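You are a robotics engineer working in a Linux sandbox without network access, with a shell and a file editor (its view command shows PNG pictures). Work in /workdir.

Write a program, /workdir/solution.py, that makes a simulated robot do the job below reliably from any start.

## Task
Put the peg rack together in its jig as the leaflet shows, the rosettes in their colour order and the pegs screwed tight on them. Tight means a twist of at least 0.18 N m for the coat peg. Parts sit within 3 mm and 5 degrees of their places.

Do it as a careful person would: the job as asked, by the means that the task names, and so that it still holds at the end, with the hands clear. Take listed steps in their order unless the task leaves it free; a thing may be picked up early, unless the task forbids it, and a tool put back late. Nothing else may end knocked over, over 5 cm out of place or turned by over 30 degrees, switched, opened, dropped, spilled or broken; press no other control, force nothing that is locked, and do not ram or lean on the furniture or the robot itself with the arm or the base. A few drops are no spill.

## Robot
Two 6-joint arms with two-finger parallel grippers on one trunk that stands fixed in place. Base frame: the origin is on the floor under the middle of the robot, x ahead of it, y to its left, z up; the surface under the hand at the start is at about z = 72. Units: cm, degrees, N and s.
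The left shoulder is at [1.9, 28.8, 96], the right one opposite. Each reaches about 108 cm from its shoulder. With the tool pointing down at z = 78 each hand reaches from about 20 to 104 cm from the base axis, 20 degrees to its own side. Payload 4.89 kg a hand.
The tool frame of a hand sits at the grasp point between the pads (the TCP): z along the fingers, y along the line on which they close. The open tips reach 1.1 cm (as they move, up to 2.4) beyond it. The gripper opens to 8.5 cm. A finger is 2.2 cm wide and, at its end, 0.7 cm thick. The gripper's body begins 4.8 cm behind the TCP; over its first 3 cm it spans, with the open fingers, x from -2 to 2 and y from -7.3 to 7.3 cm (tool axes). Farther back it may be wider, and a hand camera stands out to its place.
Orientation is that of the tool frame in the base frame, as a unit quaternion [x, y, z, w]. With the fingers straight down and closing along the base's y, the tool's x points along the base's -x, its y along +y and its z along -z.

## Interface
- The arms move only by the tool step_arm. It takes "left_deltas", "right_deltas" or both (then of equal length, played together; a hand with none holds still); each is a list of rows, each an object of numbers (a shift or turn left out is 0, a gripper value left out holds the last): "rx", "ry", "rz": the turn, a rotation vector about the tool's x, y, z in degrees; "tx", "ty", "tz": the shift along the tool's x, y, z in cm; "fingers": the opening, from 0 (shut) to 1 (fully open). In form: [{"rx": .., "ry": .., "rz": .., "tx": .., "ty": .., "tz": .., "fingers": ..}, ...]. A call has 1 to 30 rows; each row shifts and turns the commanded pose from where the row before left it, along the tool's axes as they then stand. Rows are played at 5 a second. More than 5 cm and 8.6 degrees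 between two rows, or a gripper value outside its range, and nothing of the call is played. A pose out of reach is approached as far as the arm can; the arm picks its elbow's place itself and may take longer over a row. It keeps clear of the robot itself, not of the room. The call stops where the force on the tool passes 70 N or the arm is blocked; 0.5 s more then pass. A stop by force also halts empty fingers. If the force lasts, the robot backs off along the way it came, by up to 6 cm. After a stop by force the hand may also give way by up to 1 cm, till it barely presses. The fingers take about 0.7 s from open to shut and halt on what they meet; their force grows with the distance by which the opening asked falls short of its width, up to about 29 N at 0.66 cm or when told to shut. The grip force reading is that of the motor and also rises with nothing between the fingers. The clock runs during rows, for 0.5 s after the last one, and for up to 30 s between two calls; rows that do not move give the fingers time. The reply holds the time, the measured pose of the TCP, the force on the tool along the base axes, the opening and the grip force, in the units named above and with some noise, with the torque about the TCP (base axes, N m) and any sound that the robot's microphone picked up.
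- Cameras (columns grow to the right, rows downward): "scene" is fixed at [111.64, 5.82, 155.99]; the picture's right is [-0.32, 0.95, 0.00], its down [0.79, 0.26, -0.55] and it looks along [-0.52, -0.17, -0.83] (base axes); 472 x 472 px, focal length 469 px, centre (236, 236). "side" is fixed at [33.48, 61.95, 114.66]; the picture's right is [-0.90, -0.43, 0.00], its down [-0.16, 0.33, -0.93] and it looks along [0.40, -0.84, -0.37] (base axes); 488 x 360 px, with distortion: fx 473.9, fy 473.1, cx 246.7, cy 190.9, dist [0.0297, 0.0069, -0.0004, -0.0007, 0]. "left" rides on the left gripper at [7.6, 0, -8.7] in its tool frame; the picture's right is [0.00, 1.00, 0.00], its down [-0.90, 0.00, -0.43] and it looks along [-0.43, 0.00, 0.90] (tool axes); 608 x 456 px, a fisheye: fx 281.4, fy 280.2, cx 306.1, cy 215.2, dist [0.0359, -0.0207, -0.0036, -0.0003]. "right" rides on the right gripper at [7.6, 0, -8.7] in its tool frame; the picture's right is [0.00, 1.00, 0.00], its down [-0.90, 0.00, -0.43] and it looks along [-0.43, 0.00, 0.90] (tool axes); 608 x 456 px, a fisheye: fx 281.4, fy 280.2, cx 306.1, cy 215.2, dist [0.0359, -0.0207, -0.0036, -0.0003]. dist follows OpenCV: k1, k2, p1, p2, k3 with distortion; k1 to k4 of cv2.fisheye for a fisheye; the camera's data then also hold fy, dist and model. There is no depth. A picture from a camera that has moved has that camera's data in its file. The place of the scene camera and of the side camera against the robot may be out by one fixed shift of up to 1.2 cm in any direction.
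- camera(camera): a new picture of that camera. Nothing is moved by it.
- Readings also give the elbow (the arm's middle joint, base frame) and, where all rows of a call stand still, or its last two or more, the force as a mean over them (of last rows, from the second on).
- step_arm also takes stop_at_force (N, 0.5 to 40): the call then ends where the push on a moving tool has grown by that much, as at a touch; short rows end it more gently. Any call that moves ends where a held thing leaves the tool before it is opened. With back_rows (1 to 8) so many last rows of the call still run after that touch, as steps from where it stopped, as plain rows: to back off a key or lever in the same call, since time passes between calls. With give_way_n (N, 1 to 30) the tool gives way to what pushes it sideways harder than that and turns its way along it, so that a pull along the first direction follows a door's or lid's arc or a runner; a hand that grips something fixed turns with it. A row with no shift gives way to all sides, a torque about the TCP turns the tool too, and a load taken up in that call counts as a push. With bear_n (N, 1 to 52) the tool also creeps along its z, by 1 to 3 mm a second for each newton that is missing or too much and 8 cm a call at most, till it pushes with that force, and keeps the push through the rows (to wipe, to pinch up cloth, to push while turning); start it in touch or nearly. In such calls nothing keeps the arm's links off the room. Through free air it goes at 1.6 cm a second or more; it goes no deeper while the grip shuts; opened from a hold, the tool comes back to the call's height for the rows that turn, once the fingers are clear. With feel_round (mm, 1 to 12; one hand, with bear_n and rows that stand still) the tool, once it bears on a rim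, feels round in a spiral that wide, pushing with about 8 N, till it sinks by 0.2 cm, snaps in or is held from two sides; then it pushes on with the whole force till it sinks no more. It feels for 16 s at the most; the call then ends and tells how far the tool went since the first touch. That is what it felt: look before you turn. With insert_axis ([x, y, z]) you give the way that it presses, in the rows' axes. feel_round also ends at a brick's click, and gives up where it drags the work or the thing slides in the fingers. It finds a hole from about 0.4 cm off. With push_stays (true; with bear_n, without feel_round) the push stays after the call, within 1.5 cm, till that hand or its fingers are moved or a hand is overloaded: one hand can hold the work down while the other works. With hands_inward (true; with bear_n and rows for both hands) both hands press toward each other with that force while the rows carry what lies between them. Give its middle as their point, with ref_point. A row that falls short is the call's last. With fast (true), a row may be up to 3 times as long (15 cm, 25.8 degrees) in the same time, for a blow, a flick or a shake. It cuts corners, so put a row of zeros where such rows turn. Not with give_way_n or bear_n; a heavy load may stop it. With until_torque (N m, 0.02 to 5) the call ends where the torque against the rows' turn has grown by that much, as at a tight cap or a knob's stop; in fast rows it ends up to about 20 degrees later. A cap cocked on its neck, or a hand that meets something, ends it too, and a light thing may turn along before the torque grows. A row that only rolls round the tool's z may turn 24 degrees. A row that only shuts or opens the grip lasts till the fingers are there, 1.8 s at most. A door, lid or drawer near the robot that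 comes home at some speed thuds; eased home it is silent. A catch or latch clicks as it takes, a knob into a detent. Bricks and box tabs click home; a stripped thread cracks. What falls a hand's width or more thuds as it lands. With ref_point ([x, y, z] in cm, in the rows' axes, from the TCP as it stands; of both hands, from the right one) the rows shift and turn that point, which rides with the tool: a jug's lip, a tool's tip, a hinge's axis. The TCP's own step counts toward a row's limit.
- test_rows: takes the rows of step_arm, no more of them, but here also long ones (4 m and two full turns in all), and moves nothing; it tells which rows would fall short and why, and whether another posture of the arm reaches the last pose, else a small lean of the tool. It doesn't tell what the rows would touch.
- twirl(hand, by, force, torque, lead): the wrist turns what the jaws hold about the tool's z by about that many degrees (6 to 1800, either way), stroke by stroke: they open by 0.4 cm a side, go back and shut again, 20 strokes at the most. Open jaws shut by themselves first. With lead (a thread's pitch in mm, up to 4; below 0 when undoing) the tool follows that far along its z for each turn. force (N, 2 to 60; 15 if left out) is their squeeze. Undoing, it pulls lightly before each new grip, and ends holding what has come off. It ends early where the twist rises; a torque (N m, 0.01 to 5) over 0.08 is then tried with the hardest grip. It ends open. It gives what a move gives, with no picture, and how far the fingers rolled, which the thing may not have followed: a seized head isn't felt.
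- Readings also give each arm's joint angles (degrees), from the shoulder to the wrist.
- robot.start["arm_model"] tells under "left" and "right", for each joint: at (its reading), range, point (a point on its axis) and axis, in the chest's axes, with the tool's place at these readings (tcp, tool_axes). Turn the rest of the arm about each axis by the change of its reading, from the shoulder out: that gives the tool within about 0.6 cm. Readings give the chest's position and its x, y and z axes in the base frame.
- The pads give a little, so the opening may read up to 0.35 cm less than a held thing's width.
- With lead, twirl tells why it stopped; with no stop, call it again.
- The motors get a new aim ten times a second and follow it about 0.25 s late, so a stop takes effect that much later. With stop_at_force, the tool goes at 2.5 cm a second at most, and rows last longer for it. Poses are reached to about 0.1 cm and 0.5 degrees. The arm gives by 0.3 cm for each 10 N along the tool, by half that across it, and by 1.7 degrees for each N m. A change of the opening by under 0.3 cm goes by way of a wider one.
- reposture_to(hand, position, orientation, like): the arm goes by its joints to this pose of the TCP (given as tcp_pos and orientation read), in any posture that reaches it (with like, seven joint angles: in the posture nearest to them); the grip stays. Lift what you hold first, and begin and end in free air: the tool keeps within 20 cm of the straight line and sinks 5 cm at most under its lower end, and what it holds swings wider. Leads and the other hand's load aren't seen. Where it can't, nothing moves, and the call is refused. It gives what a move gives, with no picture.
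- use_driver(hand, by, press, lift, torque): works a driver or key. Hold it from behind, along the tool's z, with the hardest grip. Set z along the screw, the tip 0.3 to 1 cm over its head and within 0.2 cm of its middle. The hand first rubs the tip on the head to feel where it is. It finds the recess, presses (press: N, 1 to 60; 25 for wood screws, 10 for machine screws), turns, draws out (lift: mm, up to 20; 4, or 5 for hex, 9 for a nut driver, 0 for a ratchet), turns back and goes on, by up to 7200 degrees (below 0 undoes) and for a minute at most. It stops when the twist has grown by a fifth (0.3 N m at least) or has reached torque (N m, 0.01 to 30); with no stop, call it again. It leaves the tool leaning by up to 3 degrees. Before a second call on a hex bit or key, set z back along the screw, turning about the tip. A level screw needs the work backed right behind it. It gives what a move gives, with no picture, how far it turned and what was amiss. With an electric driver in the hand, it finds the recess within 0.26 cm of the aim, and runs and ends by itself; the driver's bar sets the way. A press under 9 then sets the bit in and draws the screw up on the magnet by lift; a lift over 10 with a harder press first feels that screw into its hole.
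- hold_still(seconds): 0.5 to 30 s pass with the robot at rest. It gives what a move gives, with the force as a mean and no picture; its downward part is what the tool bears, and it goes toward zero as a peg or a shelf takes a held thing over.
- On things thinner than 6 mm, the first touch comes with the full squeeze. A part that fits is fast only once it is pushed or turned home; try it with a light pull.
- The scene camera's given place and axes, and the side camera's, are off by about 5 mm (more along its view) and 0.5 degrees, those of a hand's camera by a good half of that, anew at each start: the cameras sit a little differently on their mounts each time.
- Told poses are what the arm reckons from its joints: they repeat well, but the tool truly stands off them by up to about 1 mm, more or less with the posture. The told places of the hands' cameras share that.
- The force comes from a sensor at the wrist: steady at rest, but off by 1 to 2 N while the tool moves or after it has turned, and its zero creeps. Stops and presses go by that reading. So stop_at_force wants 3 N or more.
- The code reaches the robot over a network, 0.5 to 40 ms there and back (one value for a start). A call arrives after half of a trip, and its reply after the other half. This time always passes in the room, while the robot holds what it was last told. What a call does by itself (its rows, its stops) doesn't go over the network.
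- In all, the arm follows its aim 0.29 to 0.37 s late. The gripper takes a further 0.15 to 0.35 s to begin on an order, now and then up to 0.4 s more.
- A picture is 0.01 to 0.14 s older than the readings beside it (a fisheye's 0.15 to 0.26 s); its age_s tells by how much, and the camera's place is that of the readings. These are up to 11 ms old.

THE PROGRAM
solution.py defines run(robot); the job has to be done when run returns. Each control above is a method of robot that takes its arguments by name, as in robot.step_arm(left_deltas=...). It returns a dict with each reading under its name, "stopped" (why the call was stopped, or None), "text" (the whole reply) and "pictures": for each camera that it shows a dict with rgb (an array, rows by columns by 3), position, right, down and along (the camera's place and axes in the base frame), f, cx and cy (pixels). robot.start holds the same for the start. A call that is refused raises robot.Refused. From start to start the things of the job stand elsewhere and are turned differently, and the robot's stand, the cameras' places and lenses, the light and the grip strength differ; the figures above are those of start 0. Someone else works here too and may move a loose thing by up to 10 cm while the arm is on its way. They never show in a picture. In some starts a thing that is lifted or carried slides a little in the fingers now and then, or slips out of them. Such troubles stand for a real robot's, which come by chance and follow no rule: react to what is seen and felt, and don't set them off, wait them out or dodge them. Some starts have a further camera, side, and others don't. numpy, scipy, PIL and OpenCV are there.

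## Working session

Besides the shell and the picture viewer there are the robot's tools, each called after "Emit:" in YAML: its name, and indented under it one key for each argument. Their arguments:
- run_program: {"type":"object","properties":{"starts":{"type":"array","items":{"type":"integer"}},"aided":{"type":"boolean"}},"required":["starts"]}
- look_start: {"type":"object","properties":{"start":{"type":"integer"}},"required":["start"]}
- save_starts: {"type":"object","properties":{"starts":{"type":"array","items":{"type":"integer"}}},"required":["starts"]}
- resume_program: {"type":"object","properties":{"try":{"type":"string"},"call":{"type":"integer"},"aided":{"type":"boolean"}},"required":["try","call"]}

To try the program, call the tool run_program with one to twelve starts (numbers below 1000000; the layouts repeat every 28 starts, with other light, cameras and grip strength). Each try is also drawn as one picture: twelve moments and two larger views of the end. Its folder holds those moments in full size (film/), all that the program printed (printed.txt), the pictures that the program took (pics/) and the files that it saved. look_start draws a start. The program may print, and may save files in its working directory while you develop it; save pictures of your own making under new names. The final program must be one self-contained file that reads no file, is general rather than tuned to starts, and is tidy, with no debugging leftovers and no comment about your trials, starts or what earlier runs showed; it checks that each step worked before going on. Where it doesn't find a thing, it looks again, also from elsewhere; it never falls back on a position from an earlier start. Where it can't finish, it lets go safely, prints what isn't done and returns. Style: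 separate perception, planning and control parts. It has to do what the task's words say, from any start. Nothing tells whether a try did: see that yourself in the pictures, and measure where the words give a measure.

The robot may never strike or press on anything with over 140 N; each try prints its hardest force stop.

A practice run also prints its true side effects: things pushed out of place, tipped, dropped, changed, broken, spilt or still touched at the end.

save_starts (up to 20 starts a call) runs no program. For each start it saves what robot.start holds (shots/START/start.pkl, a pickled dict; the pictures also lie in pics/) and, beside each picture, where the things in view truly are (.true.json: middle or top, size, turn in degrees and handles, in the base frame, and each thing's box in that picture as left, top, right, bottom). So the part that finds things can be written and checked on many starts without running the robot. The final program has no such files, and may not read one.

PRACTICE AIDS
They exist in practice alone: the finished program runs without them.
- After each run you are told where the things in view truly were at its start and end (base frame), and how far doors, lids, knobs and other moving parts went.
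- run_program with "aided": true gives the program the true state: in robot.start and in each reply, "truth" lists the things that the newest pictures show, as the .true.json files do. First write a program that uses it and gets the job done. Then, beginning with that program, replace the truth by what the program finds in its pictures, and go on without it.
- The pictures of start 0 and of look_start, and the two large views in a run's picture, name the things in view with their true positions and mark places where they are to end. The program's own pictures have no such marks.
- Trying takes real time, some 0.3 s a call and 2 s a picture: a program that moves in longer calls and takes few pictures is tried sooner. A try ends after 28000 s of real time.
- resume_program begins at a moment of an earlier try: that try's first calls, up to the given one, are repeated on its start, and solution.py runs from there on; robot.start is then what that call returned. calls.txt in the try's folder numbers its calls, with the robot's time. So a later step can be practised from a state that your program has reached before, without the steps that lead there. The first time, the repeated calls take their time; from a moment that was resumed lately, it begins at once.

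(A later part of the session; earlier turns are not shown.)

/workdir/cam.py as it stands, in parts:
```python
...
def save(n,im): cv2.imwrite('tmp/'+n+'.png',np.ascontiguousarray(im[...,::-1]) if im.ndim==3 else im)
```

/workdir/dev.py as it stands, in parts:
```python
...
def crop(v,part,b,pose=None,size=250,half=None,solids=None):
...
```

```bash
cd /workdir && cat src/e_control.py; head -c 1500 runs/026_start1013/calls.txt
```

```text
# ======================================================================================
# Control: moving the arms, gripping, seating and screwing
# ======================================================================================

ROW_KEYS = ("tx", "ty", "tz", "rx", "ry", "rz")
STILL = [{}, {}]  # rows that let the hand come to rest before a picture
TIGHT = 0.18  # N m
TWISTS = (0.28, 0.26, 0.24, 0.22, 0.2, TIGHT)  # tried in turn, as a weak grip slips at the first
SENSOR_DRIFT = 0.02  # what a short roll of the wrist may add to the twist that is read
PITCH, THREAD = 0.1, 0.4  # the thread's advance per turn, and its length
STROKE = 320  # how far the wrist rolls in one go


def fingers_row(opening):
    return {"fingers": min(opening / FULL_OPENING, 1.0)}


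class Body:
    """The robot with its newest readings."""

    def __init__(self, robot):
        self.robot, self.reply = robot, robot.start
        chest = pose_of(robot.start["chest position"], robot.start["chest axes"])
        self.arms = {hand: Arm(self, hand, Chain(robot.start["arm_model"][hand], chest))
                     for hand in SIDES}

    def play(self, rows, **options):
        """Plays each hand's rows; returns why they were stopped, or None."""
        count, stopped = max(map(len, rows.values())), None
        for first in range(0, count, 30):
            deltas = {f"{hand}_deltas": (own + [{}] * count)[first:min(first + 30, count)]
                      for hand, own in rows.items()}
            self.reply = self.robot.step_arm(**deltas, **options)
            stopped = self.reply["stopped"]
            for arm in self.arms.values():
                arm.check_load()
            if stopped:
                break
        return stopped

    def view(self, camera, picture=None):
        """A camera's view, new unless a picture is given, with the hands as its blockers."""
        view = View(picture or self.robot.camera(camera=camera)["pictures"][camera])
        for hand, arm in self.arms.items():
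            solids = moved(hand_solids(arm.width), arm.pose)
            view.blockers += solids[:-2] if hand == camera else solids
        if camera in self.arms:
            view.pose = view.pose @ self.arms[camera].mount
        return view


class Arm:
    """One arm, with the part that it holds."""

    def __init__(self, body, hand, chain):
        self.body, self.hand, self.chain = body, hand, chain
        self.mount = shift()  # how its camera sits off the told pose
        self.drift = shift()  # how the tool stands off the told pose, by the last picture
        self.wood = None  # the jig's tone in the last picture
        self.load, self.grip, self.held_width = None, None, 0.0

    def reading(self, name):
        return self.body.reply[f"{self.hand}_{name}"]

    @property
    def pose(self):
        spin = Rotation.from_quat(self.reading("orientation")).as_rotvec(degrees=True)
        return self.drift @ shift(*self.reading("tcp_pos")) @ turn(spin)

    @property
    def width(self):
        return max(0.0, self.reading("grip_width"))

    def rows(self, poses):
        steps = [inverse(a) @ b for a, b in zip([self.pose, *poses], poses)]
        return [dict(zip(ROW_KEYS, map(float, (*step[:3, 3], *turn_vector(step)))))
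                for step in steps]

    def play(self, rows, **options):
        return self.body.play({self.hand: rows}, **options)

    def glide(self, end, stride=2.0, **options):
        return self.play(self.rows(between(self.pose, end, stride)), **options)

    def feel(self, end, stride=0.25):
        """Goes toward the pose until something is touched; returns whether it was."""
        return bool(self.glide(end, stride, stop_at_force=4))

    def check_load(self):
        """Moves the held part along with the hand, and notices when it is no longer held well."""
        part = self.load
        if part is None:
            return
        part.pose = self.pose @ inverse(self.grip)
        if self.width < 0.35:
            self.load = None
            part.lose()
            raise Trouble(f"the {part} slipped out of the fingers")
        if abs(self.width - self.held_width) > 0.45:
            self.held_width = self.width
            raise Trouble(f"the {part} sits badly in the fingers")

    def set_fingers(self, opening, then=()):
        self.load = None
        return self.play([fingers_row(opening), *then])

    def grasp(self, part, grip, width):
        """From right over a part, with open fingers, takes hold of it."""
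        tool = part.pose @ grip
        self.glide(backed_off(tool, 3.8 if width < 1 else 3.0))
        if self.feel(tool, 0.5) and distance(self.pose, tool) > 0.3:
            part.lose()
            raise Trouble(f"the fingers met something on their way round the {part}")
        self.set_fingers(0)
        note("gripped", part, self.width, six(inverse(tool) @ self.pose))
        if not -0.4 < self.width - width < 0.25:
            self.set_fingers(max(width + FINGER_ROOM, self.width + 1))
            part.lose()
            raise Trouble(f"the fingers did not close on the {part}")
        self.load, self.grip, self.held_width = part, grip, self.width

    def lift(self):
        if self.glide(backed_off(self.pose, 3.5), 1.2):
            raise Trouble(f"the {self.load} did not lift")

    def height_over(self, goal):
        return self.load.pose[2, 3] - goal[2, 3]

    def seat(self, goal, entry):
        """Lowers the held part the last `entry` onto a stud or into a slot; True if it went in."""
        self.glide(shift(z=entry + 0.6) @ goal @ self.grip, 1.0)
        touched = self.feel(shift(z=-1.2) @ goal @ self.grip)
        note("seat touch", touched, self.height_over(goal))
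        down = [float(v) for v in -self.pose[2, :3]]
        if touched and self.height_over(goal) > 0.2 + self.load.shape.drop:
            self.play([{}] * 5, bear_n=7, insert_axis=down)
            note("seat borne", six(inverse(goal) @ self.load.pose))
        if touched and self.height_over(goal) > 0.4 * entry:
            self.play([{}] * 3, bear_n=10, feel_round=4, insert_axis=down)
            note("seat felt", six(inverse(goal) @ self.load.pose))
        return touched and self.height_over(goal) < 0.5 * entry

    def rise(self):
        return self.rows(between(self.pose, backed_off(self.pose, HOVER), 1.5)) + STILL

    def release(self):
        """Opens the fingers and draws them up, clear of the part."""
        self.set_fingers(self.width + FINGER_ROOM, self.rise())

    def roll_rows(self, to, step=24, lead=0.0):
        """Rows that roll the tool until its wrist joint stands at this angle, counted clockwise."""
        by = float(to - self.chain.roll_sign * self.reading("joint angles")[-1])
        count = int(abs(by) // step) + 1
        return [{"rz": by / count, "tz": lead * by / count / 360}] * count

    def regrip(self, peg, roll, opening):
        """Lets go of an upright peg, rolls back, and takes its head again squarely."""
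        self.set_fingers(HEAD + 1.3, self.roll_rows(roll))
        tool = shift(*apply(peg, (0, 0, PEG.height))) @ attitude(upright(self.pose @ DOWN) @ DOWN)
        self.play(self.rows(between(self.pose, tool, 1.0)) + [{}, fingers_row(opening)])
        note("regrip", self.width, self.reading("gripper_force"), quiet=roll < -100 and self.width > 2.7)
        if abs(self.width - HEAD) > 0.25:
            raise Trouble("the peg is no longer on its stud")

    def run_down(self, seated, strokes):
        """Turns the peg down its thread with a light grip, which slips once the peg binds."""
        for left in reversed(range(strokes)):
            self.regrip(shift(z=left * PITCH) @ seated, -STROKE / 2, HEAD - 0.4)
            self.play(self.roll_rows(STROKE / 2, lead=PITCH))

    def twist_to(self, seated, twist):
        """Turns the peg on a little with the hardest grip; returns whether that took this twist."""
        self.regrip(seated, 140, 0.0)
        reached = self.play(self.roll_rows(152, step=1.2), until_torque=twist + SENSOR_DRIFT)
        note("tighten", twist * bool(reached))
        return bool(reached)

    def screw(self, seated):
        """Screws the peg that stands on its stud tight, lets go, and returns the twist reached."""
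        for strokes in (int(THREAD / PITCH * 360 // STROKE) + 1, 2, 3):
            self.run_down(seated, strokes)
            reached = next((twist for twist in TWISTS if self.twist_to(seated, twist)), 0.0)
            if reached:
                break
        if reached < TWISTS[1]:  # a weak grip gives its most in one quick, long stroke
            self.regrip(seated, 0, 0.0)
            self.play(self.roll_rows(STROKE / 2))
        self.set_fingers(HEAD + FINGER_ROOM, self.rise())
        return reached
1 17.4 s step_arm
2 17.4 s camera
3 17.4 s camera
4 20.6 s step_arm
5 20.6 s camera
6 20.6 s camera
7 23.8 s step_arm
8 23.8 s camera
9 23.8 s camera
10 27.0 s step_arm
11 27.0 s camera
12 27.0 s camera
13 30.1 s step_arm
14 30.2 s camera
15 30.2 s camera
16 32.5 s step_arm
17 34.2 s step_arm
18 36.9 s step_arm
19 38.4 s step_arm
20 70.9 s step_arm
21 73.0 s step_arm
22 73.0 s camera
23 75.6 s step_arm
24 78.3 s step_arm
25 78.4 s camera
26 79.7 s step_arm
27 81.8 s step_arm
28 84.0 s step_arm
29 85.3 s step_arm
30 89.6 s step_arm
31 91.3 s step_arm
32 91.3 s camera
33 91.5 s camera
34 92.8 s step_arm
35 95.4 s step_arm
36 97.9 s step_arm
37 97.9 s camera
38 98.0 s camera
39 99.5 s step_arm
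40 100.6 s step_arm
41 102.4 s step_arm
42 105.7 s step_arm
43 105.7 s camera
44 107.0 s step_arm
45 108.9 s step_arm
46 110.9 s step_arm
47 112.2 s step_arm
48 116.1 s step_arm
49 118.1 s step_arm
50 118.1 s camera
51 118.2 s camera
52 119.3 s step_arm
53 122.0 s step_arm
54 124.5 s step_arm
55 124.5 s camera
56 124.6 s camera
57 125.9 s step_arm
58 127.0 s step_arm
59 128.7 s step_arm
60 131.7 s step_arm
61 131.7 s camera
62 132.9 s step_arm
63 135.0 s step_arm
64 137.0 s step_arm
65 138.3 s step_arm
66 141.5 s step_arm
67 143.4 s step_arm
68 143.4 s camera
69 143.5 s camera
70 144.8 s step_arm
71 147.3 s step_arm
72 149.8 s step_arm
73 149.9 s camera
74 150.0 s camera
75 151.5 s step_arm
76 152.6 s step_arm
77 154.3 s step_arm
78 156.6 s step_arm
79 156.6 s camera
80 157.8 s step_arm
81
```

```bash
cd /workdir && python3 -c "
from PIL import Image
fs=['031_left','040_left','046_left','047_right','053_left','068_left']
ims=[Image.open(f'runs/026_start1015/pics/{f}.png').convert('RGB') for f in fs]
W=Image.new('RGB',(1500,900))
for i,im in enumerate(ims):
    c=im.crop((180,110,430,335)).resize((500,450),Image.LANCZOS)
    W.paste(c,((i%3)*500,(i//3)*450))
W.save('tmp/o.png')
"; ls runs/026_start1013/pics | grep png | tail -32 | tr '\n' ' '
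```

```text
327_left.png 336_right.png 337_left.png 345_right.png 346_left.png 358_left.png 359_right.png 361_left.png 362_right.png 364_left.png 365_right.png 367_left.png 368_right.png 370_left.png 371_right.png 375_right.png 377_right.png 379_right.png 382_right.png 389_right.png 390_left.png 394_right.png 400_right.png 407_right.png 408_left.png 413_right.png 414_left.png 417_right.png 424_right.png 425_left.png 432_right.png 433_left.png 
```

View /workdir/tmp/o.png

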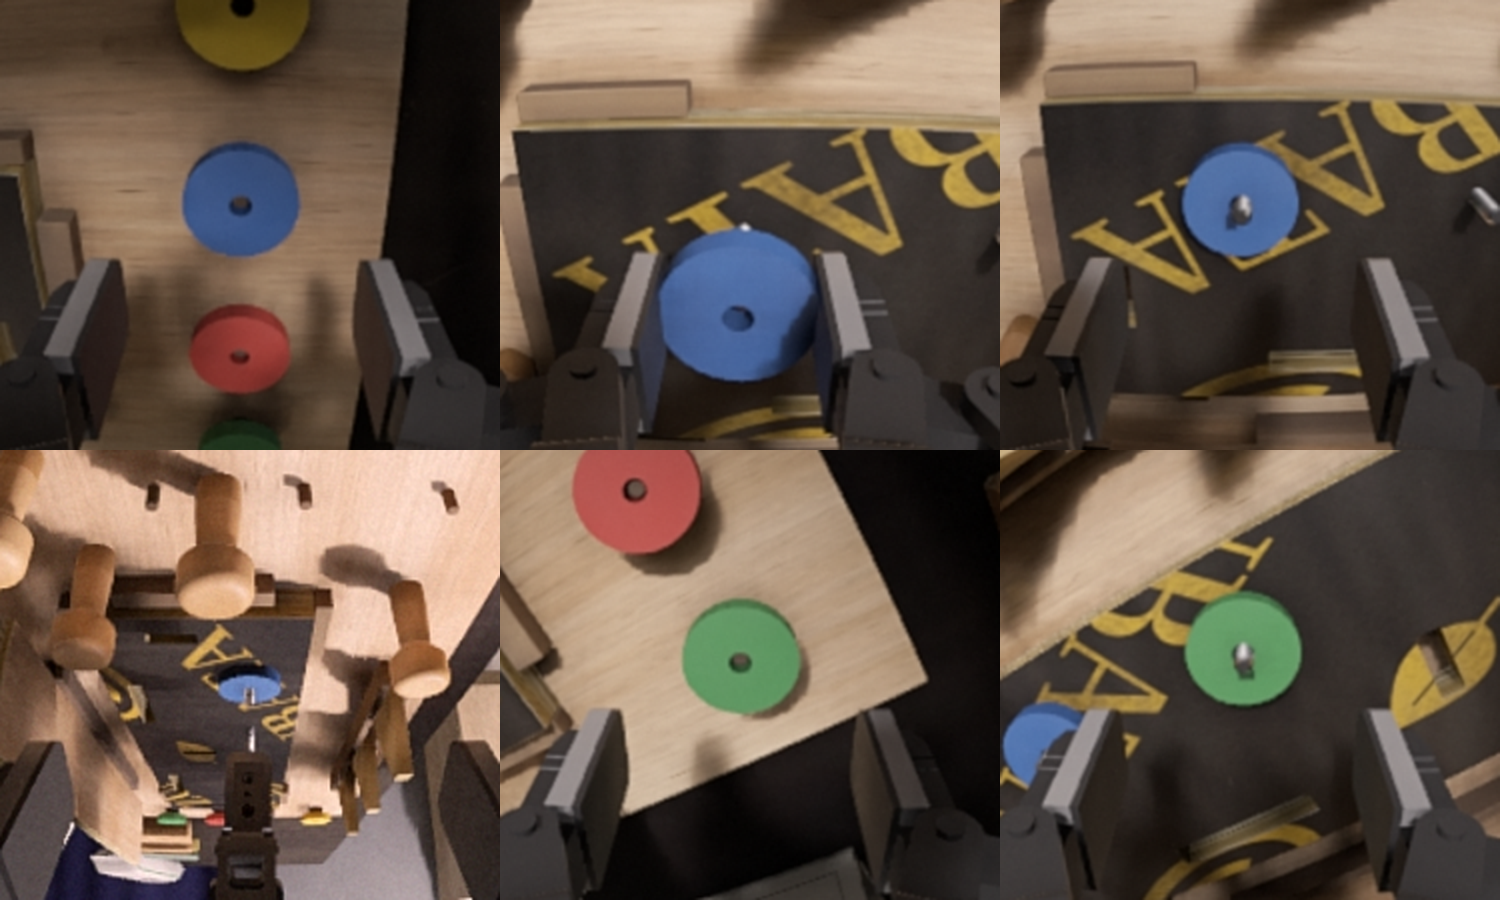

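```bash
cd /workdir && ls runs/026_start1013/pics | grep png | tail -46 | head -16 | tr '\n' ' '; sed -n 270,345p runs/026_start1013/calls.txt | awk '{printf "%s:%s:%s ", $1,$2,substr($4,1,1)}'; python3 -c "
from PIL import Image
import os
fs=sorted(f for f in os.listdir('runs/026_start1013/pics') if f.endswith('png'))
i=fs.index('327_left.png')
fs=fs[i-3:i+6]
print(fs)
ims=[Image.open(f'runs/026_start1013/pics/{f}').convert('RGB') for f in fs]
W=Image.new('RGB',(1620,1215))
for i,im in enumerate(ims):
    c=im.crop((100,60,500,360)).resize((540,405),Image.LANCZOS)
    W.paste(c,((i%3)*540,(i//3)*405))
W.save('tmp/o.png')
"
```

```text
256_left.png 280_right.png 284_left.png 291_left.png 292_right.png 296_left.png 297_right.png 301_right.png 308_right.png 309_left.png 314_right.png 315_left.png 318_right.png 326_right.png 327_left.png 336_right.png 270:568.2:c 271:569.3:s 272:571.0:s 273:572.7:s 274:575.4:s 275:575.4:c 276:575.5:c 277:577.6:s 278:581.4:s 279:581.4:c 280:582.5:s 281:584.8:s 282:586.3:s 283:587.6:s 284:593.0:s 285:595.3:s 286:595.4:c 287:595.5:c 288:596.8:s 289:598.0:s 290:599.6:s 291:616.5:s 292:617.5:s 293:618.8:s 294:620.1:s 295:620.1:c 296:620.2:c 297:621.5:s 298:622.6:s 299:624.3:s 300:635.0:s 301:635.9:s 302:637.2:s 303:638.6:s 304:638.6:c 305:638.7:c 306:640.0:s 307:641.2:s 308:642.9:s 309:656.2:s 310:657.1:s 311:659.2:s 312:664.1:s 313:665.7:s 314:668.2:s 315:671.9:s 316:671.9:c 317:672.0:c 318:675.1:s 319:675.1:c 320:675.1:c 321:678.3:s 322:678.3:c 323:678.3:c 324:681.5:s 325:681.5:c 326:681.5:c 327:684.7:s 328:684.7:c 329:684.7:c 330:710.0:s 331:711.9:s 332:711.9:c 333:713.7:s 334:713.7:c 335:715.7:s 336:715.7:c 337:722.2:s 338:725.9:s 339:725.9:c 340:727.0:s 341:729.3:s 342:730.6:s 343:731.9:s 344:735.8:s 345:737.3:s ['315_left.png', '318_right.png',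 '326_right.png', '327_left.png', '336_right.png', '337_left.png', '345_right.png', '346_left.png', '358_left.png']
```

View /workdir/tmp/o.png

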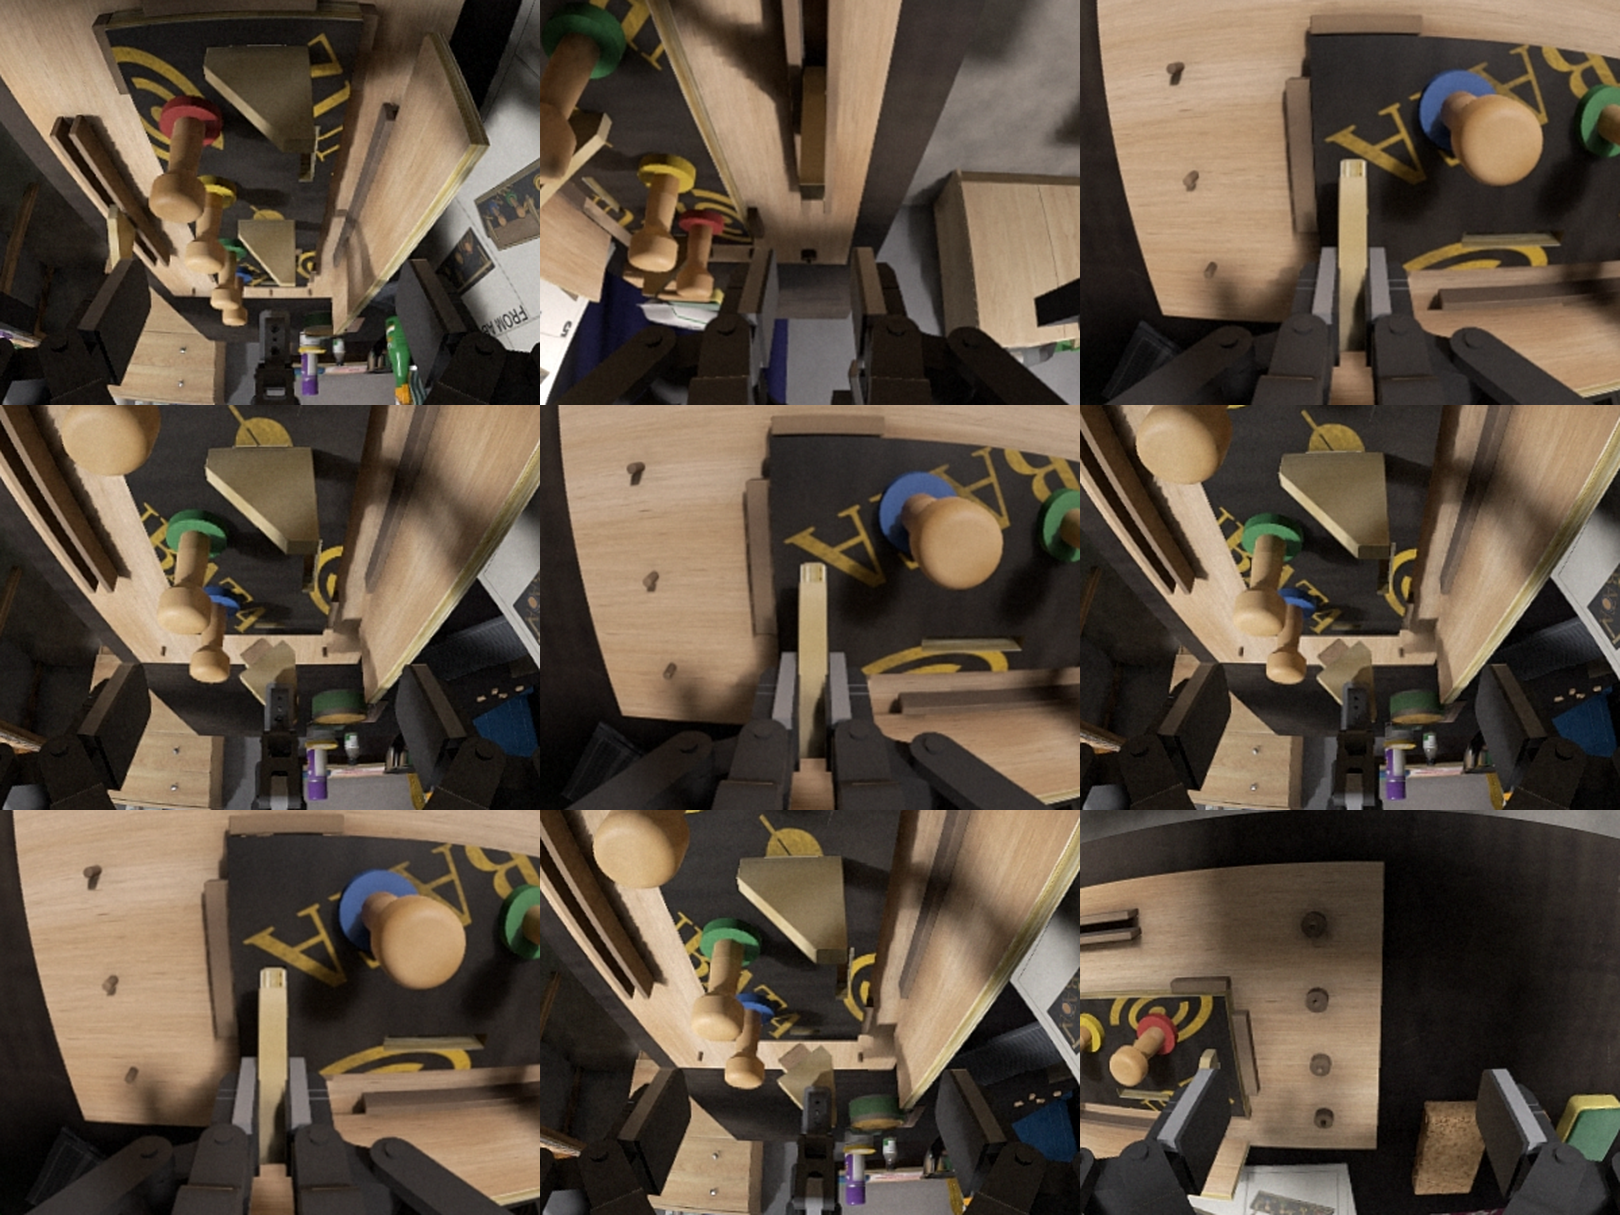

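```bash
cd /workdir && python3 -c "
from PIL import Image
P='runs/026_start1013/pics/'
spec=[('315_left.png',(130,140,290,300)),('318_right.png',(220,70,380,230)),('327_left.png',(240,190,360,310)),('309_left.png',(220,140,380,300)),('314_right.png',(0,0,608,456)),('318_right.png',(0,0,608,456))]
W=Image.new('RGB',(1620,1080))
for i,(f,b) in enumerate(spec):
    c=Image.open(P+f).convert('RGB').crop(b)
    c=c.resize((540,int(540*c.height/c.width)),Image.LANCZOS)
    W.paste(c,((i%3)*540,(i//3)*540))
W.save('tmp/o.png')
"; cat src/c_find.py
```

```text
def fit_outline(shape, colour, pose, views, solids, spread, frame=None):
    """Moves the shape onto its edges; returns its pose and how well the pictures support it.

    `spread` holds the likely shifts and turns along the axes of `frame`, which by default are
    the base's axes through the shape's middle. The support is None where too little is in view.
    """
    frame = shift(*shape.middle(pose)) if frame is None else frame
    freedoms = np.diag(spread)[np.nonzero(spread)]
    for steps in (freedoms, freedoms / 3):
        motions = [frame @ nudge(step / 100) @ inverse(frame) for step in steps]
        probes = []
        for view in views:
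            points, tangents = outline(shape, pose, view.pose[:3, 3])
            seen = view.shows(points, solids)
            if seen.sum() >= 25:
                probes.append(probe(view, points[seen], tangents[seen], colour, motions))
        if not probes:
            return pose, None
        slopes, support = map(np.vstack, zip(*probes))
        amounts, found = best_match(100 * slopes, support, 1.0)
        pose = frame @ nudge(amounts @ steps) @ inverse(frame) @ pose
    return pose, float(found.sum() / (len(found) + 10 * len(probes)))


# ======================================================================================
# Perception: the jig, the parts and the leaflet
# ======================================================================================

# The least support at which a thing counts as found.
CLEARLY_SEEN = {ROSETTE: 0.38, PEG: 0.25, BRACKET: 0.29, SHELF: 0.24, LEAFLET: 0.16}
FAINTLY_SEEN = 0.18  # enough to confirm a part where it is expected
BARELY_SEEN = 0.11  # what a part in deep shadow still has


@dataclass(eq=False)
class Part:
    shape: Shape
    colour: str
    pose: np.ndarray = None  # None while its place is unknown
    fitted: bool = False
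    last_seen: np.ndarray = None
    doubted: bool = False

    def __str__(self):
        return f"{self.colour} rosette" if self.shape is ROSETTE else self.shape.name

    @property
    def middle(self):
        return self.shape.middle(self.pose)

    def lose(self):
        self.last_seen, self.pose, self.fitted = self.middle, None, False

    def confirm(self, support):
        """Whether this support confirms the part. A faint one, as in shadow, is doubted once."""
        confirmed = (support or 0) >= (BARELY_SEEN if self.doubted else FAINTLY_SEEN)
        self.doubted |= not confirmed
        return confirmed


@lru_cache
def jig_heights():
    """A map of the jig's heights round the rack, in steps of a millimetre."""
    heights = np.full((800, 800), TABLE_Z)
    for solid in JIG:
        x, y = (np.abs(np.arange(800) / 10 - 40 - solid.pose[i, 3]) < solid.half[i] for i in (0, 1))
        heights[np.ix_(x, y)] = np.maximum(heights[np.ix_(x, y)], solid.pose[2, 3] + solid.half[2])
    return heights


@dataclass
class Bench:
    """What is known about the things on the table."""
    rack: np.ndarray
    parts: list = field(default_factory=list)

    def things(self, but=()):
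        """The solids of all the parts whose places are known."""
        return [solid for part in self.parts if part.pose is not None and part not in but
                for solid in moved(part.shape.solids, part.pose)]

    def solids(self, but=()):
        return moved(JIG + PINS, self.rack) + self.things(but)

    def loose(self):
        return [part for part in self.parts if not part.fitted and part.shape is not LEAFLET]

    def ground(self, points):
        """The height of the table, jig or back under each point."""
        flat = apply(inverse(self.rack), points)[..., :2]
        index = np.clip(np.rint((flat + 40) * 10).astype(int), 0, 799)
        return jig_heights()[index[..., 0], index[..., 1]] + self.rack[2, 3]

    def sunk_by(self, shape, pose):
        """How far a shape at this pose would have to rise to rest on the ground."""
        core = np.array(shape.core)
        balls = apply(pose, core[:, :3])
        return (self.ground(balls) + core[:, 3] - balls[:, 2]).max()

    def wood_tone(self, view):
        """How the jig's plate looks where it is well lit, or None if too little of it shows."""
        spots = apply(self.rack, lattice(np.arange(-14.5, 11), np.arange(-31, 32), [PLATE_Z]))
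        spots = spots[view.shows(spots, self.solids())]
        if len(spots) < 30:
            return None
        tones = sample(view.tones, view.project(spots))
        return np.median(tones[tones[:, 0] >= np.median(tones[:, 0])], 0)


def find_jig(views):
    """The rack's rough pose: a bright plate with the dark back on it, on a dark table."""
    def covered(rectangle, cells, margin=0.0):
        low, high = np.reshape(rectangle, (2, 2)).T
        return ((cells[..., :2] > low - margin) & (cells[..., :2] < high + margin)).all(-1)

    cells = lattice(np.arange(-18.25, 10, 0.5), np.arange(-36.25, 36.5, 0.5), [0])[:, :, 0]
    pattern = np.float32(covered(PLATE, cells) & ~covered(BACK, cells))
    area = lattice(np.arange(-60, 60, 0.5), np.arange(-80, 80, 0.5), [PLATE_Z / 2])[:, :, 0]
    matches = []
    for yaw in range(-60, 61, 3):
        frame = shift(70, 0, TABLE_GUESS - TABLE_Z) @ turn(Z, yaw)
        points = apply(frame, area)
        seen = np.array([view.shows(points) for view in views])
        light = np.array([sample(view.rgb[..., 0] - view.rgb[..., 2] / 2, view.project(points))
                          for view in views])
        plan = np.float32(np.sqrt(np.abs((light * seen).sum(0) / (seen.sum(0) + 0.01))))
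        _, score, _, (column, row) = cv2.minMaxLoc(
            cv2.matchTemplate(plan, pattern, cv2.TM_CCOEFF_NORMED))
        matches.append((score, frame @ shift(*(area[row, column] - cells[0, 0])[:2])))
    score, rack = max(matches, key=lambda match: match[0])
    note("jig", score, rack[:3, 3], turn_vector(rack))
    return rack if score > 0.45 else None


def fit_jig(views, bench, camera_spread, rack_spread):
    """Fits the edges of the back and the plate in one camera's views, which it corrects.

    Returns the correction of the camera on its mount, the rack's pose, and the edges' support.
    """
    mount, solids = shift(), bench.solids()
    faces = [[bench.rack, BACK, 0.0, "dark"], [bench.rack, PLATE, PLATE_Z, "wood"]]
    play = (0.08, 0.08, 0, 0, 0, 0.15)  # of the back in the jig
    for scale in (1.0, 0.4, 0.25):
        spread = scale * np.array([camera_spread, rack_spread, play])
        steps = np.diag(spread.ravel())[spread.ravel() > 0].reshape(-1, 3, 6)
        probes = []
        for view, loose in itertools.product(views, (0, 1)):
            pose, rectangle, z, colour = faces[loose]
            points, tangents = rim(rectangle, z, 0.8)
            points, tangents = apply(pose, points), tangents @ pose[:3, :3].T
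            near = np.linalg.norm(points - view.pose[:3, 3], axis=1) < 45
            seen = view.shows(points, solids) & near
            if seen.any():
                motions = [view.pose @ inverse(view.pose @ nudge(camera)) @ pose
                           @ nudge(rack + loose * slack) @ inverse(pose)
                           for camera, rack, slack in steps / 100]
                slopes, support = probe(view, points[seen], tangents[seen], colour, motions)
                glare = np.tile(0.3 * np.eye(2)[loose], (len(slopes), 1))  # bright sides look wider
                probes.append((np.hstack([100 * slopes, glare]), support))
        if not probes:
            return mount, bench.rack, 0.0
        amounts, found = best_match(*map(np.vstack, zip(*probes)), 1.0)
        camera, rack, slack = np.tensordot(amounts[:-2], steps, 1)
        mount = mount @ nudge(camera)
        for view in views:
            view.pose = view.pose @ nudge(camera)
        for loose, face in enumerate(faces):
            face[0] = face[0] @ nudge(rack + loose * slack)
    return mount, faces[0][0], float(found.mean())


CELL = 0.5
ROOM = lattice(np.arange(-23, 31, CELL), np.arange(-56, 52, CELL),
               np.arange(TABLE_Z + 0.3, 8, CELL))


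def coloured_cells(colour, views, bench, area):
    """Per cell of the room over the table, how well the views agree that it has this colour."""
    within = area.gap(apply(bench.rack, ROOM)) < 0
    points = apply(bench.rack, ROOM[within])
    like = np.array([sample(view.likeness(colour), view.project(points)) for view in views])
    likely = np.flatnonzero(like.sum(0) > 1.2)
    solids = bench.solids()
    seen = np.array([view.shows(points[likely], solids) for view in views])
    hits = (seen * like[:, likely]).sum(0)
    cells = np.zeros(within.shape, np.float32)
    cells.flat[np.flatnonzero(within)[likely]] = (ramp(hits, 1.0, 1.6) * hits
                                                  / (3 * seen.sum(0) - 2 * hits + 0.3))
    return cells


def likely_poses(shape, cells, bench):
    """Resting poses in which the shape fills coloured cells and little else, the best first."""
    def filling(points):
        index = np.rint((apply(inverse(bench.rack), points) - ROOM[0, 0, 0]) / CELL).astype(int)
        index = np.clip(index, 0, np.array(cells.shape) - 1)
        return cells[tuple(np.moveaxis(index, -1, 0))].mean(1)

    spots = apply(bench.rack, ROOM[:, :, 0][cv2.dilate(cells.max(2), None) > 0.4]) * (1, 1, 0)
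    centres, radii = np.array(shape.core)[:, :3], np.array(shape.core)[:, 3]
    guesses = []
    for rank, posture in enumerate(shape.attitudes if len(spots) else ()):
        pose = attitude(bench.rack) @ posture @ shift(*-centres.mean(0))
        inner = apply(pose, centres)
        outer = np.concatenate([inner + (radii[:, None] + 1.0) * way for way in (X, Y, -X, -Y)])
        outer = outer[np.min([s.moved(pose).gap(outer) for s in shape.solids], 0) > 0.6][::2]
        heights = (bench.ground(spots[:, None] + inner) + radii - inner[:, 2]).max(1)
        rest = spots + Z * heights[:, None]
        rest = np.vstack([rest, rest + Z])  # on the jig itself, or on top of another part
        merit = filling(rest[:, None] + inner) - 0.7 * filling(rest[:, None] + outer)
        merit[:len(spots)] += 0.2 if tilt_of(posture) < 1 else 0.08
        guesses += [(merit[i], rank, shift(*rest[i]) @ pose) for i in np.flatnonzero(merit > 0.25)]
    kept, per_spot = [], 3 if shape.round else 8
    for _, rank, pose in sorted(guesses, key=lambda guess: -guess[0])[:3000]:
        near = [r for r, p in kept if np.linalg.norm(shape.middle(p) - shape.middle(pose)) < 2.5]
        if len(near) < per_spot and rank not in near and len(kept) < 21 + 3 * per_spot:
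            kept.append((rank, pose))
    return [pose for _, pose in kept]


def upright(pose):
    return shift(*pose[:3, 3]) @ turn(swing(pose[:3, 2], Z)) @ attitude(pose)


def fit_part(part, pose, views, bench, spread, frame=None):
    """Fits a part's outline near this pose, wherever nothing else on the bench hides it."""
    others = bench.solids(but=[part])
    return fit_outline(part.shape, part.colour, pose, views, others, spread, frame)


def fit_resting(part, pose, views, bench, spread):
    """Fits a part that no hand holds. The long shelf is mainly free to turn about its length."""
    spread = np.multiply(spread, (1, 1, 1, 0.15, 1, 0.15) if part.shape is SHELF else 1)
    frame = shift(*part.shape.middle(pose)) @ attitude(bench.rack)
    return fit_part(part, pose, views, bench, spread, frame)


def refit(part, pose, views, bench, doubt=0.35):
    """Fits a resting part near this pose. One that rests level can only slide on what bears it."""
    if np.abs(pose[2, :3]).max() < 1 - 1e-8:
        spread = (doubt, doubt, 0.1, 3, 3, 8)
    elif part.shape is SHELF and abs((inverse(bench.rack) @ pose)[0, 3] - SHELF_GROOVE_X) < 0.15:
        spread = (0.02, doubt, 0, 0, 0, 0)
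    else:
        spread = (doubt, doubt, 0, 0, 0, 0 if part.shape.round else 3)
    return fit_resting(part, pose, views, bench, spread)


def is_gone(part, view, bench):
    """Whether the view plainly shows the part's last place, and no such part in it."""
    if np.linalg.norm(view.pose[:3, 3] - part.middle) > 36:
        return False
    points, _ = outline(part.shape, part.pose, view.pose[:3, 3])
    if view.shows(points, bench.solids(but=[part])).mean() < 0.6:
        return False
    support = refit(part, part.pose, [view], bench, 0.15)[1]
    note("gone?", part, support, apply(inverse(bench.rack), part.middle), quiet=support is None or support > 0.22)
    return support is not None and support < BARELY_SEEN


def levelled(shape, pose, bench):
    """The pose close to this one in which the shape stands or lies flat on the ground, or None."""
    ups = [pose[:3, 2]] + [pose[:3, 1], -pose[:3, 1], -pose[:3, 0]] * (shape is BRACKET)
    righting = turn(swing(max(ups, key=lambda up: up[2]), Z))
    middle = shift(*shape.middle(pose))
    level = middle @ righting @ inverse(middle) @ pose
    lift = bench.sunk_by(shape, level)
    return shift(z=lift) @ level if angle_of(righting) < 15 and abs(lift) < 0.5 else None


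def settle(part, guess, views, bench):
    """Fits a part freely near a guess; where it may as well rest level, it is taken to."""
    views = sorted(views, key=lambda view: distance(view.pose, guess))[:6]
    pose, support = fit_resting(part, guess, views, bench, (0.35, 0.35, 0.3, 7, 7, 7))
    if support is None:
        return pose, 0.0
    if part.shape is ROSETTE and tilt_of(pose) > 90:
        pose = pose @ shift(z=ROSETTE.height) @ turn(X, 180)
    level = levelled(part.shape, pose, bench)
    if level is not None:
        level, as_level = refit(part, level, views, bench, 0.25)
        if (as_level or 0) > 0.88 * support:
            return level, max(as_level, support) + 0.02
    return pose, support


def right_way_round(part, pose, support, views, bench):
    """A bracket looks much the same with its legs swapped; returns the better of the two fits."""
    if part.shape is BRACKET:
        swapped = pose @ LEGS_SWAPPED
        swapped, as_swapped = fit_part(part, swapped, views, bench, (0.5, 0.05, 0.5, 1, 8, 1),
                                       swapped @ shift(z=BRACKET.height / 2))
        note("swapped", part, support, as_swapped, quiet=(as_swapped or 0) < 0.95 * (support or 0))
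        if (as_swapped or 0) > 1.1 * (support or 0):
            return swapped, as_swapped
    return pose, support


def fit_placed(part, pose, views, bench):
    """Fits a part that should be sitting on its stud or in its slot."""
    fit = fit_part(part, pose, views, bench, (0.1, 0.1, 0.15, 1, 1, 1))
    return right_way_round(part, *fit, views, bench)


def fit_held(part, tool, views, bench):
    """The pose of a part between the pads, where it can slide and swing, and its support."""
    best, pads = (part.pose, 0.0), tool @ shift(z=1.2)
    for slide, swings in ((0.08, 0.8), (0.4, 5), (0.9, 18)):
        spread = (slide, 0.04, slide, 0.5, swings / (3 if part.shape is SHELF else 1), 0.4)
        pose, support = fit_part(part, part.pose, views, bench, spread, pads)
        note("held", part, support, six(inverse(pads) @ pose @ inverse(part.pose) @ pads), quiet=(support or 0) <= 1.08 * best[1])
        if (support or 0) > 1.08 * best[1]:
            best = (pose, support)
    by_faces = abs(tool[:3, 1] @ part.pose[:3, 1]) > 0.9
    return right_way_round(part, *best, views, bench) if by_faces else best


def seen_from_two_sides(points, views):
    ways = [view.pose[:3, 3] - points.mean(0) for view in views if view.shows(points).mean() > 0.7]
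    return any(angle_between(*pair) > 15 for pair in itertools.combinations(ways, 2))


def find_parts(missing, views, bench, area):
    """Gives the missing parts, all of one kind, the poses at which the views show such parts.

    A doubtful sighting only marks a spot for a closer look.
    """
    kind, waiting = missing[0], list(missing)
    guesses = likely_poses(kind.shape, coloured_cells(kind.colour, views, bench, area), bench)
    fits = [settle(kind, guess, views, bench) for guess in guesses]
    for pose, support in sorted(fits, key=lambda fit: -fit[1]):
        if not waiting or support < 0.75 * CLEARLY_SEEN[kind.shape]:
            break
        core = apply(pose, np.array(kind.shape.core)[:, :3])
        if min(solid.gap(core).min() for solid in moved(JIG, bench.rack) + bench.things()) <= 0:
            continue
        note("find", kind, support, apply(inverse(bench.rack), kind.shape.middle(pose)), tilt_of(pose), seen_from_two_sides(core, views))
        if support < CLEARLY_SEEN[kind.shape] or not seen_from_two_sides(core, views):
            waiting.pop().last_seen = kind.shape.middle(pose)
            break
        waiting.pop().pose = pose


def find_ridge(views, bench):
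    """The pose of the shelf's upper edge, whose plies make a long yellowish stripe, or None."""
    ys = np.linspace(-19.2, 19.2, 14)
    zigzag = np.resize((1, -1), len(ys))
    on, beside = 0.2 * zigzag + 1j * ys, np.r_[0.9 * zigzag + 1j * ys, 19.9j, -19.9j]

    def merit(guesses):
        x, y, z, yaw = guesses.T[..., None]
        flat = x + 1j * y + np.r_[on, beside] * np.exp(1j * np.radians(yaw))
        points = apply(bench.rack, np.stack(np.broadcast_arrays(flat.real, flat.imag, z), -1))
        seen = np.array([view.shows(points) for view in views])
        like = np.array([sample(view.likeness("ply"), view.project(points)) for view in views])
        like = (seen * like).sum(0) / (seen.sum(0) + 0.5)
        return like[:, :len(on)].mean(1) - 0.6 * like[:, len(on):].mean(1)

    chance = np.random.default_rng(0)
    low, high = (0, -10, 2, -15), (20, 10, 9, 15)
    guesses = chance.uniform(low, high, (12000, 4))
    for scatter in np.geomspace(1, 0.05, 8):
        best = guesses[np.argsort(-np.hstack([merit(few) for few in np.split(guesses, 10)]))[:30]]
        guesses = np.repeat(best, 40, 0) + scatter * chance.normal(0, (0.6, 2, 1, 1.5), (1200, 4))
        guesses = np.clip(guesses, low, high)
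    note("ridge", float(merit(best[:1])[0]), best[0])
    return bench.rack @ shift(*best[0, :3]) @ turn(Z, best[0, 3]) if merit(best[:1]) > 0.3 else None


def find_shelf(shelf, views, bench):
    """Gives the shelf its pose, if it shows in its groove, or standing or leaning near it."""
    in_groove = bench.rack @ shift(SHELF_GROOVE_X, 0, PLATE_Z)
    ridge = find_ridge(views, bench)
    x, y, z = (0, 0, 0) if ridge is None else apply(inverse(in_groove) @ ridge, -SHELF.height * Z)
    if abs(x) < 0.7 and abs(z) < 0.8:
        fits = [refit(shelf, in_groove @ shift(y=y), views, bench)]
    else:
        leaning = [ridge @ turn(Y, lean) @ shift(z=-SHELF.height) for lean in range(-60, 61, 6)]
        fits = [fit_outline(SHELF, shelf.colour, pose, views, bench.solids(),
                            (0.08, 0.3, 0.15, 0.4, 2.5, 0.2), ridge)
                for pose in leaning if abs(bench.sunk_by(SHELF, pose)) < 0.8]
        note("leans", *[(round(six(p)[4]), round(s or 0, 2)) for p, s in fits])
    pose, support = max(fits, key=lambda fit: fit[1] or 0, default=(None, 0))
    note("find shelf", support, six(inverse(bench.rack) @ pose @ shift(z=4.2)) if fits else None)
    if (support or 0) > CLEARLY_SEEN[SHELF]:
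        shelf.pose = pose


def find_leaflet(views, bench):
    """The pose of the white sheet that leans behind the jig, or None."""
    def border(margin):
        across = np.linspace(SHEET[2] + 2, SHEET[3] - 2, 9)
        sides = (SHEET[2] + margin, SHEET[3] - margin)
        return ([(0, y, margin) for y in across]
                + [(0, y, z) for y in sides for z in range(2, 20, 3)])

    places = apply(bench.rack, lattice(range(12, 30), range(-22, 26), [TABLE_Z + SHEET_FOOT]))
    places = places.reshape(-1, 3)
    solids = [s for part in bench.parts if part.shape is SHELF and part.pose is not None
              for s in moved(SHELF.solids, part.pose)]
    guesses = []
    for yaw in range(-20, 21, 5):
        pose = attitude(bench.rack) @ turn(Z, yaw) @ turn(Y, SHEET_LEAN)
        points = places[:, None, None] + apply(pose, [border(1.0), border(-1.0)])
        seen = np.array([view.shows(points, solids) for view in views])
        white = np.array([sample(view.likeness("paper"), view.project(points)) for view in views])
        inside, outside = ((seen * white).sum((0, 3)) / (seen.sum((0, 3)) + 5)).T
        best = np.argmax(inside - outside)
        guesses.append(((inside - outside)[best], shift(*places[best]) @ pose))
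    pose = max(guesses, key=lambda guess: guess[0])[1]
    pose, support = fit_outline(LEAFLET, "paper", pose, views, bench.solids(),
                                (0.7, 0.7, 0, 0, 0, 3))
    note("leaflet", support, six(inverse(bench.rack) @ pose))
    return pose if (support or 0) > CLEARLY_SEEN[LEAFLET] else None


HUES = {"red": 8, "yellow": 75, "green": 138, "blue": -125}


def read_colour_order(view, leaflet):
    """The rosettes' colours in the leaflet's second step, from left to right, or None."""
    shifts = lattice([0], np.arange(-1, 1.01, 0.1), np.arange(-1, 1.01, 0.1)).reshape(-1, 1, 1, 3)
    spot = lattice([0], (-0.2, 0, 0.2), (-0.1, 0.1)).reshape(-1, 3)
    points = apply(leaflet, shifts + SHEET_ROSETTES[:, None] + spot)
    paper = sample(view.tones, view.project(apply(leaflet, SHEET_ROSETTES - 3.5 * Z))).mean(0)
    _, red, yellow = (sample(view.tones, view.project(points)).mean(2) - paper).T
    tint = red + 1j * (yellow + 1.05 * red)
    match = {colour: np.abs(tint) * ramp(np.abs(wrapped(np.angle(tint, deg=True) - hue)), 35, 15)
             for colour, hue in HUES.items()}
    ranked = sorted((np.min([match[colour][i] for i, colour in enumerate(order)], 0).max(), order)
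                    for order in itertools.permutations(HUES))
    (second, _), (first, order) = ranked[-2:]
    note("order", float(first), float(second), order)
    return order if first > max(0.1, 1.5 * second) else None
```

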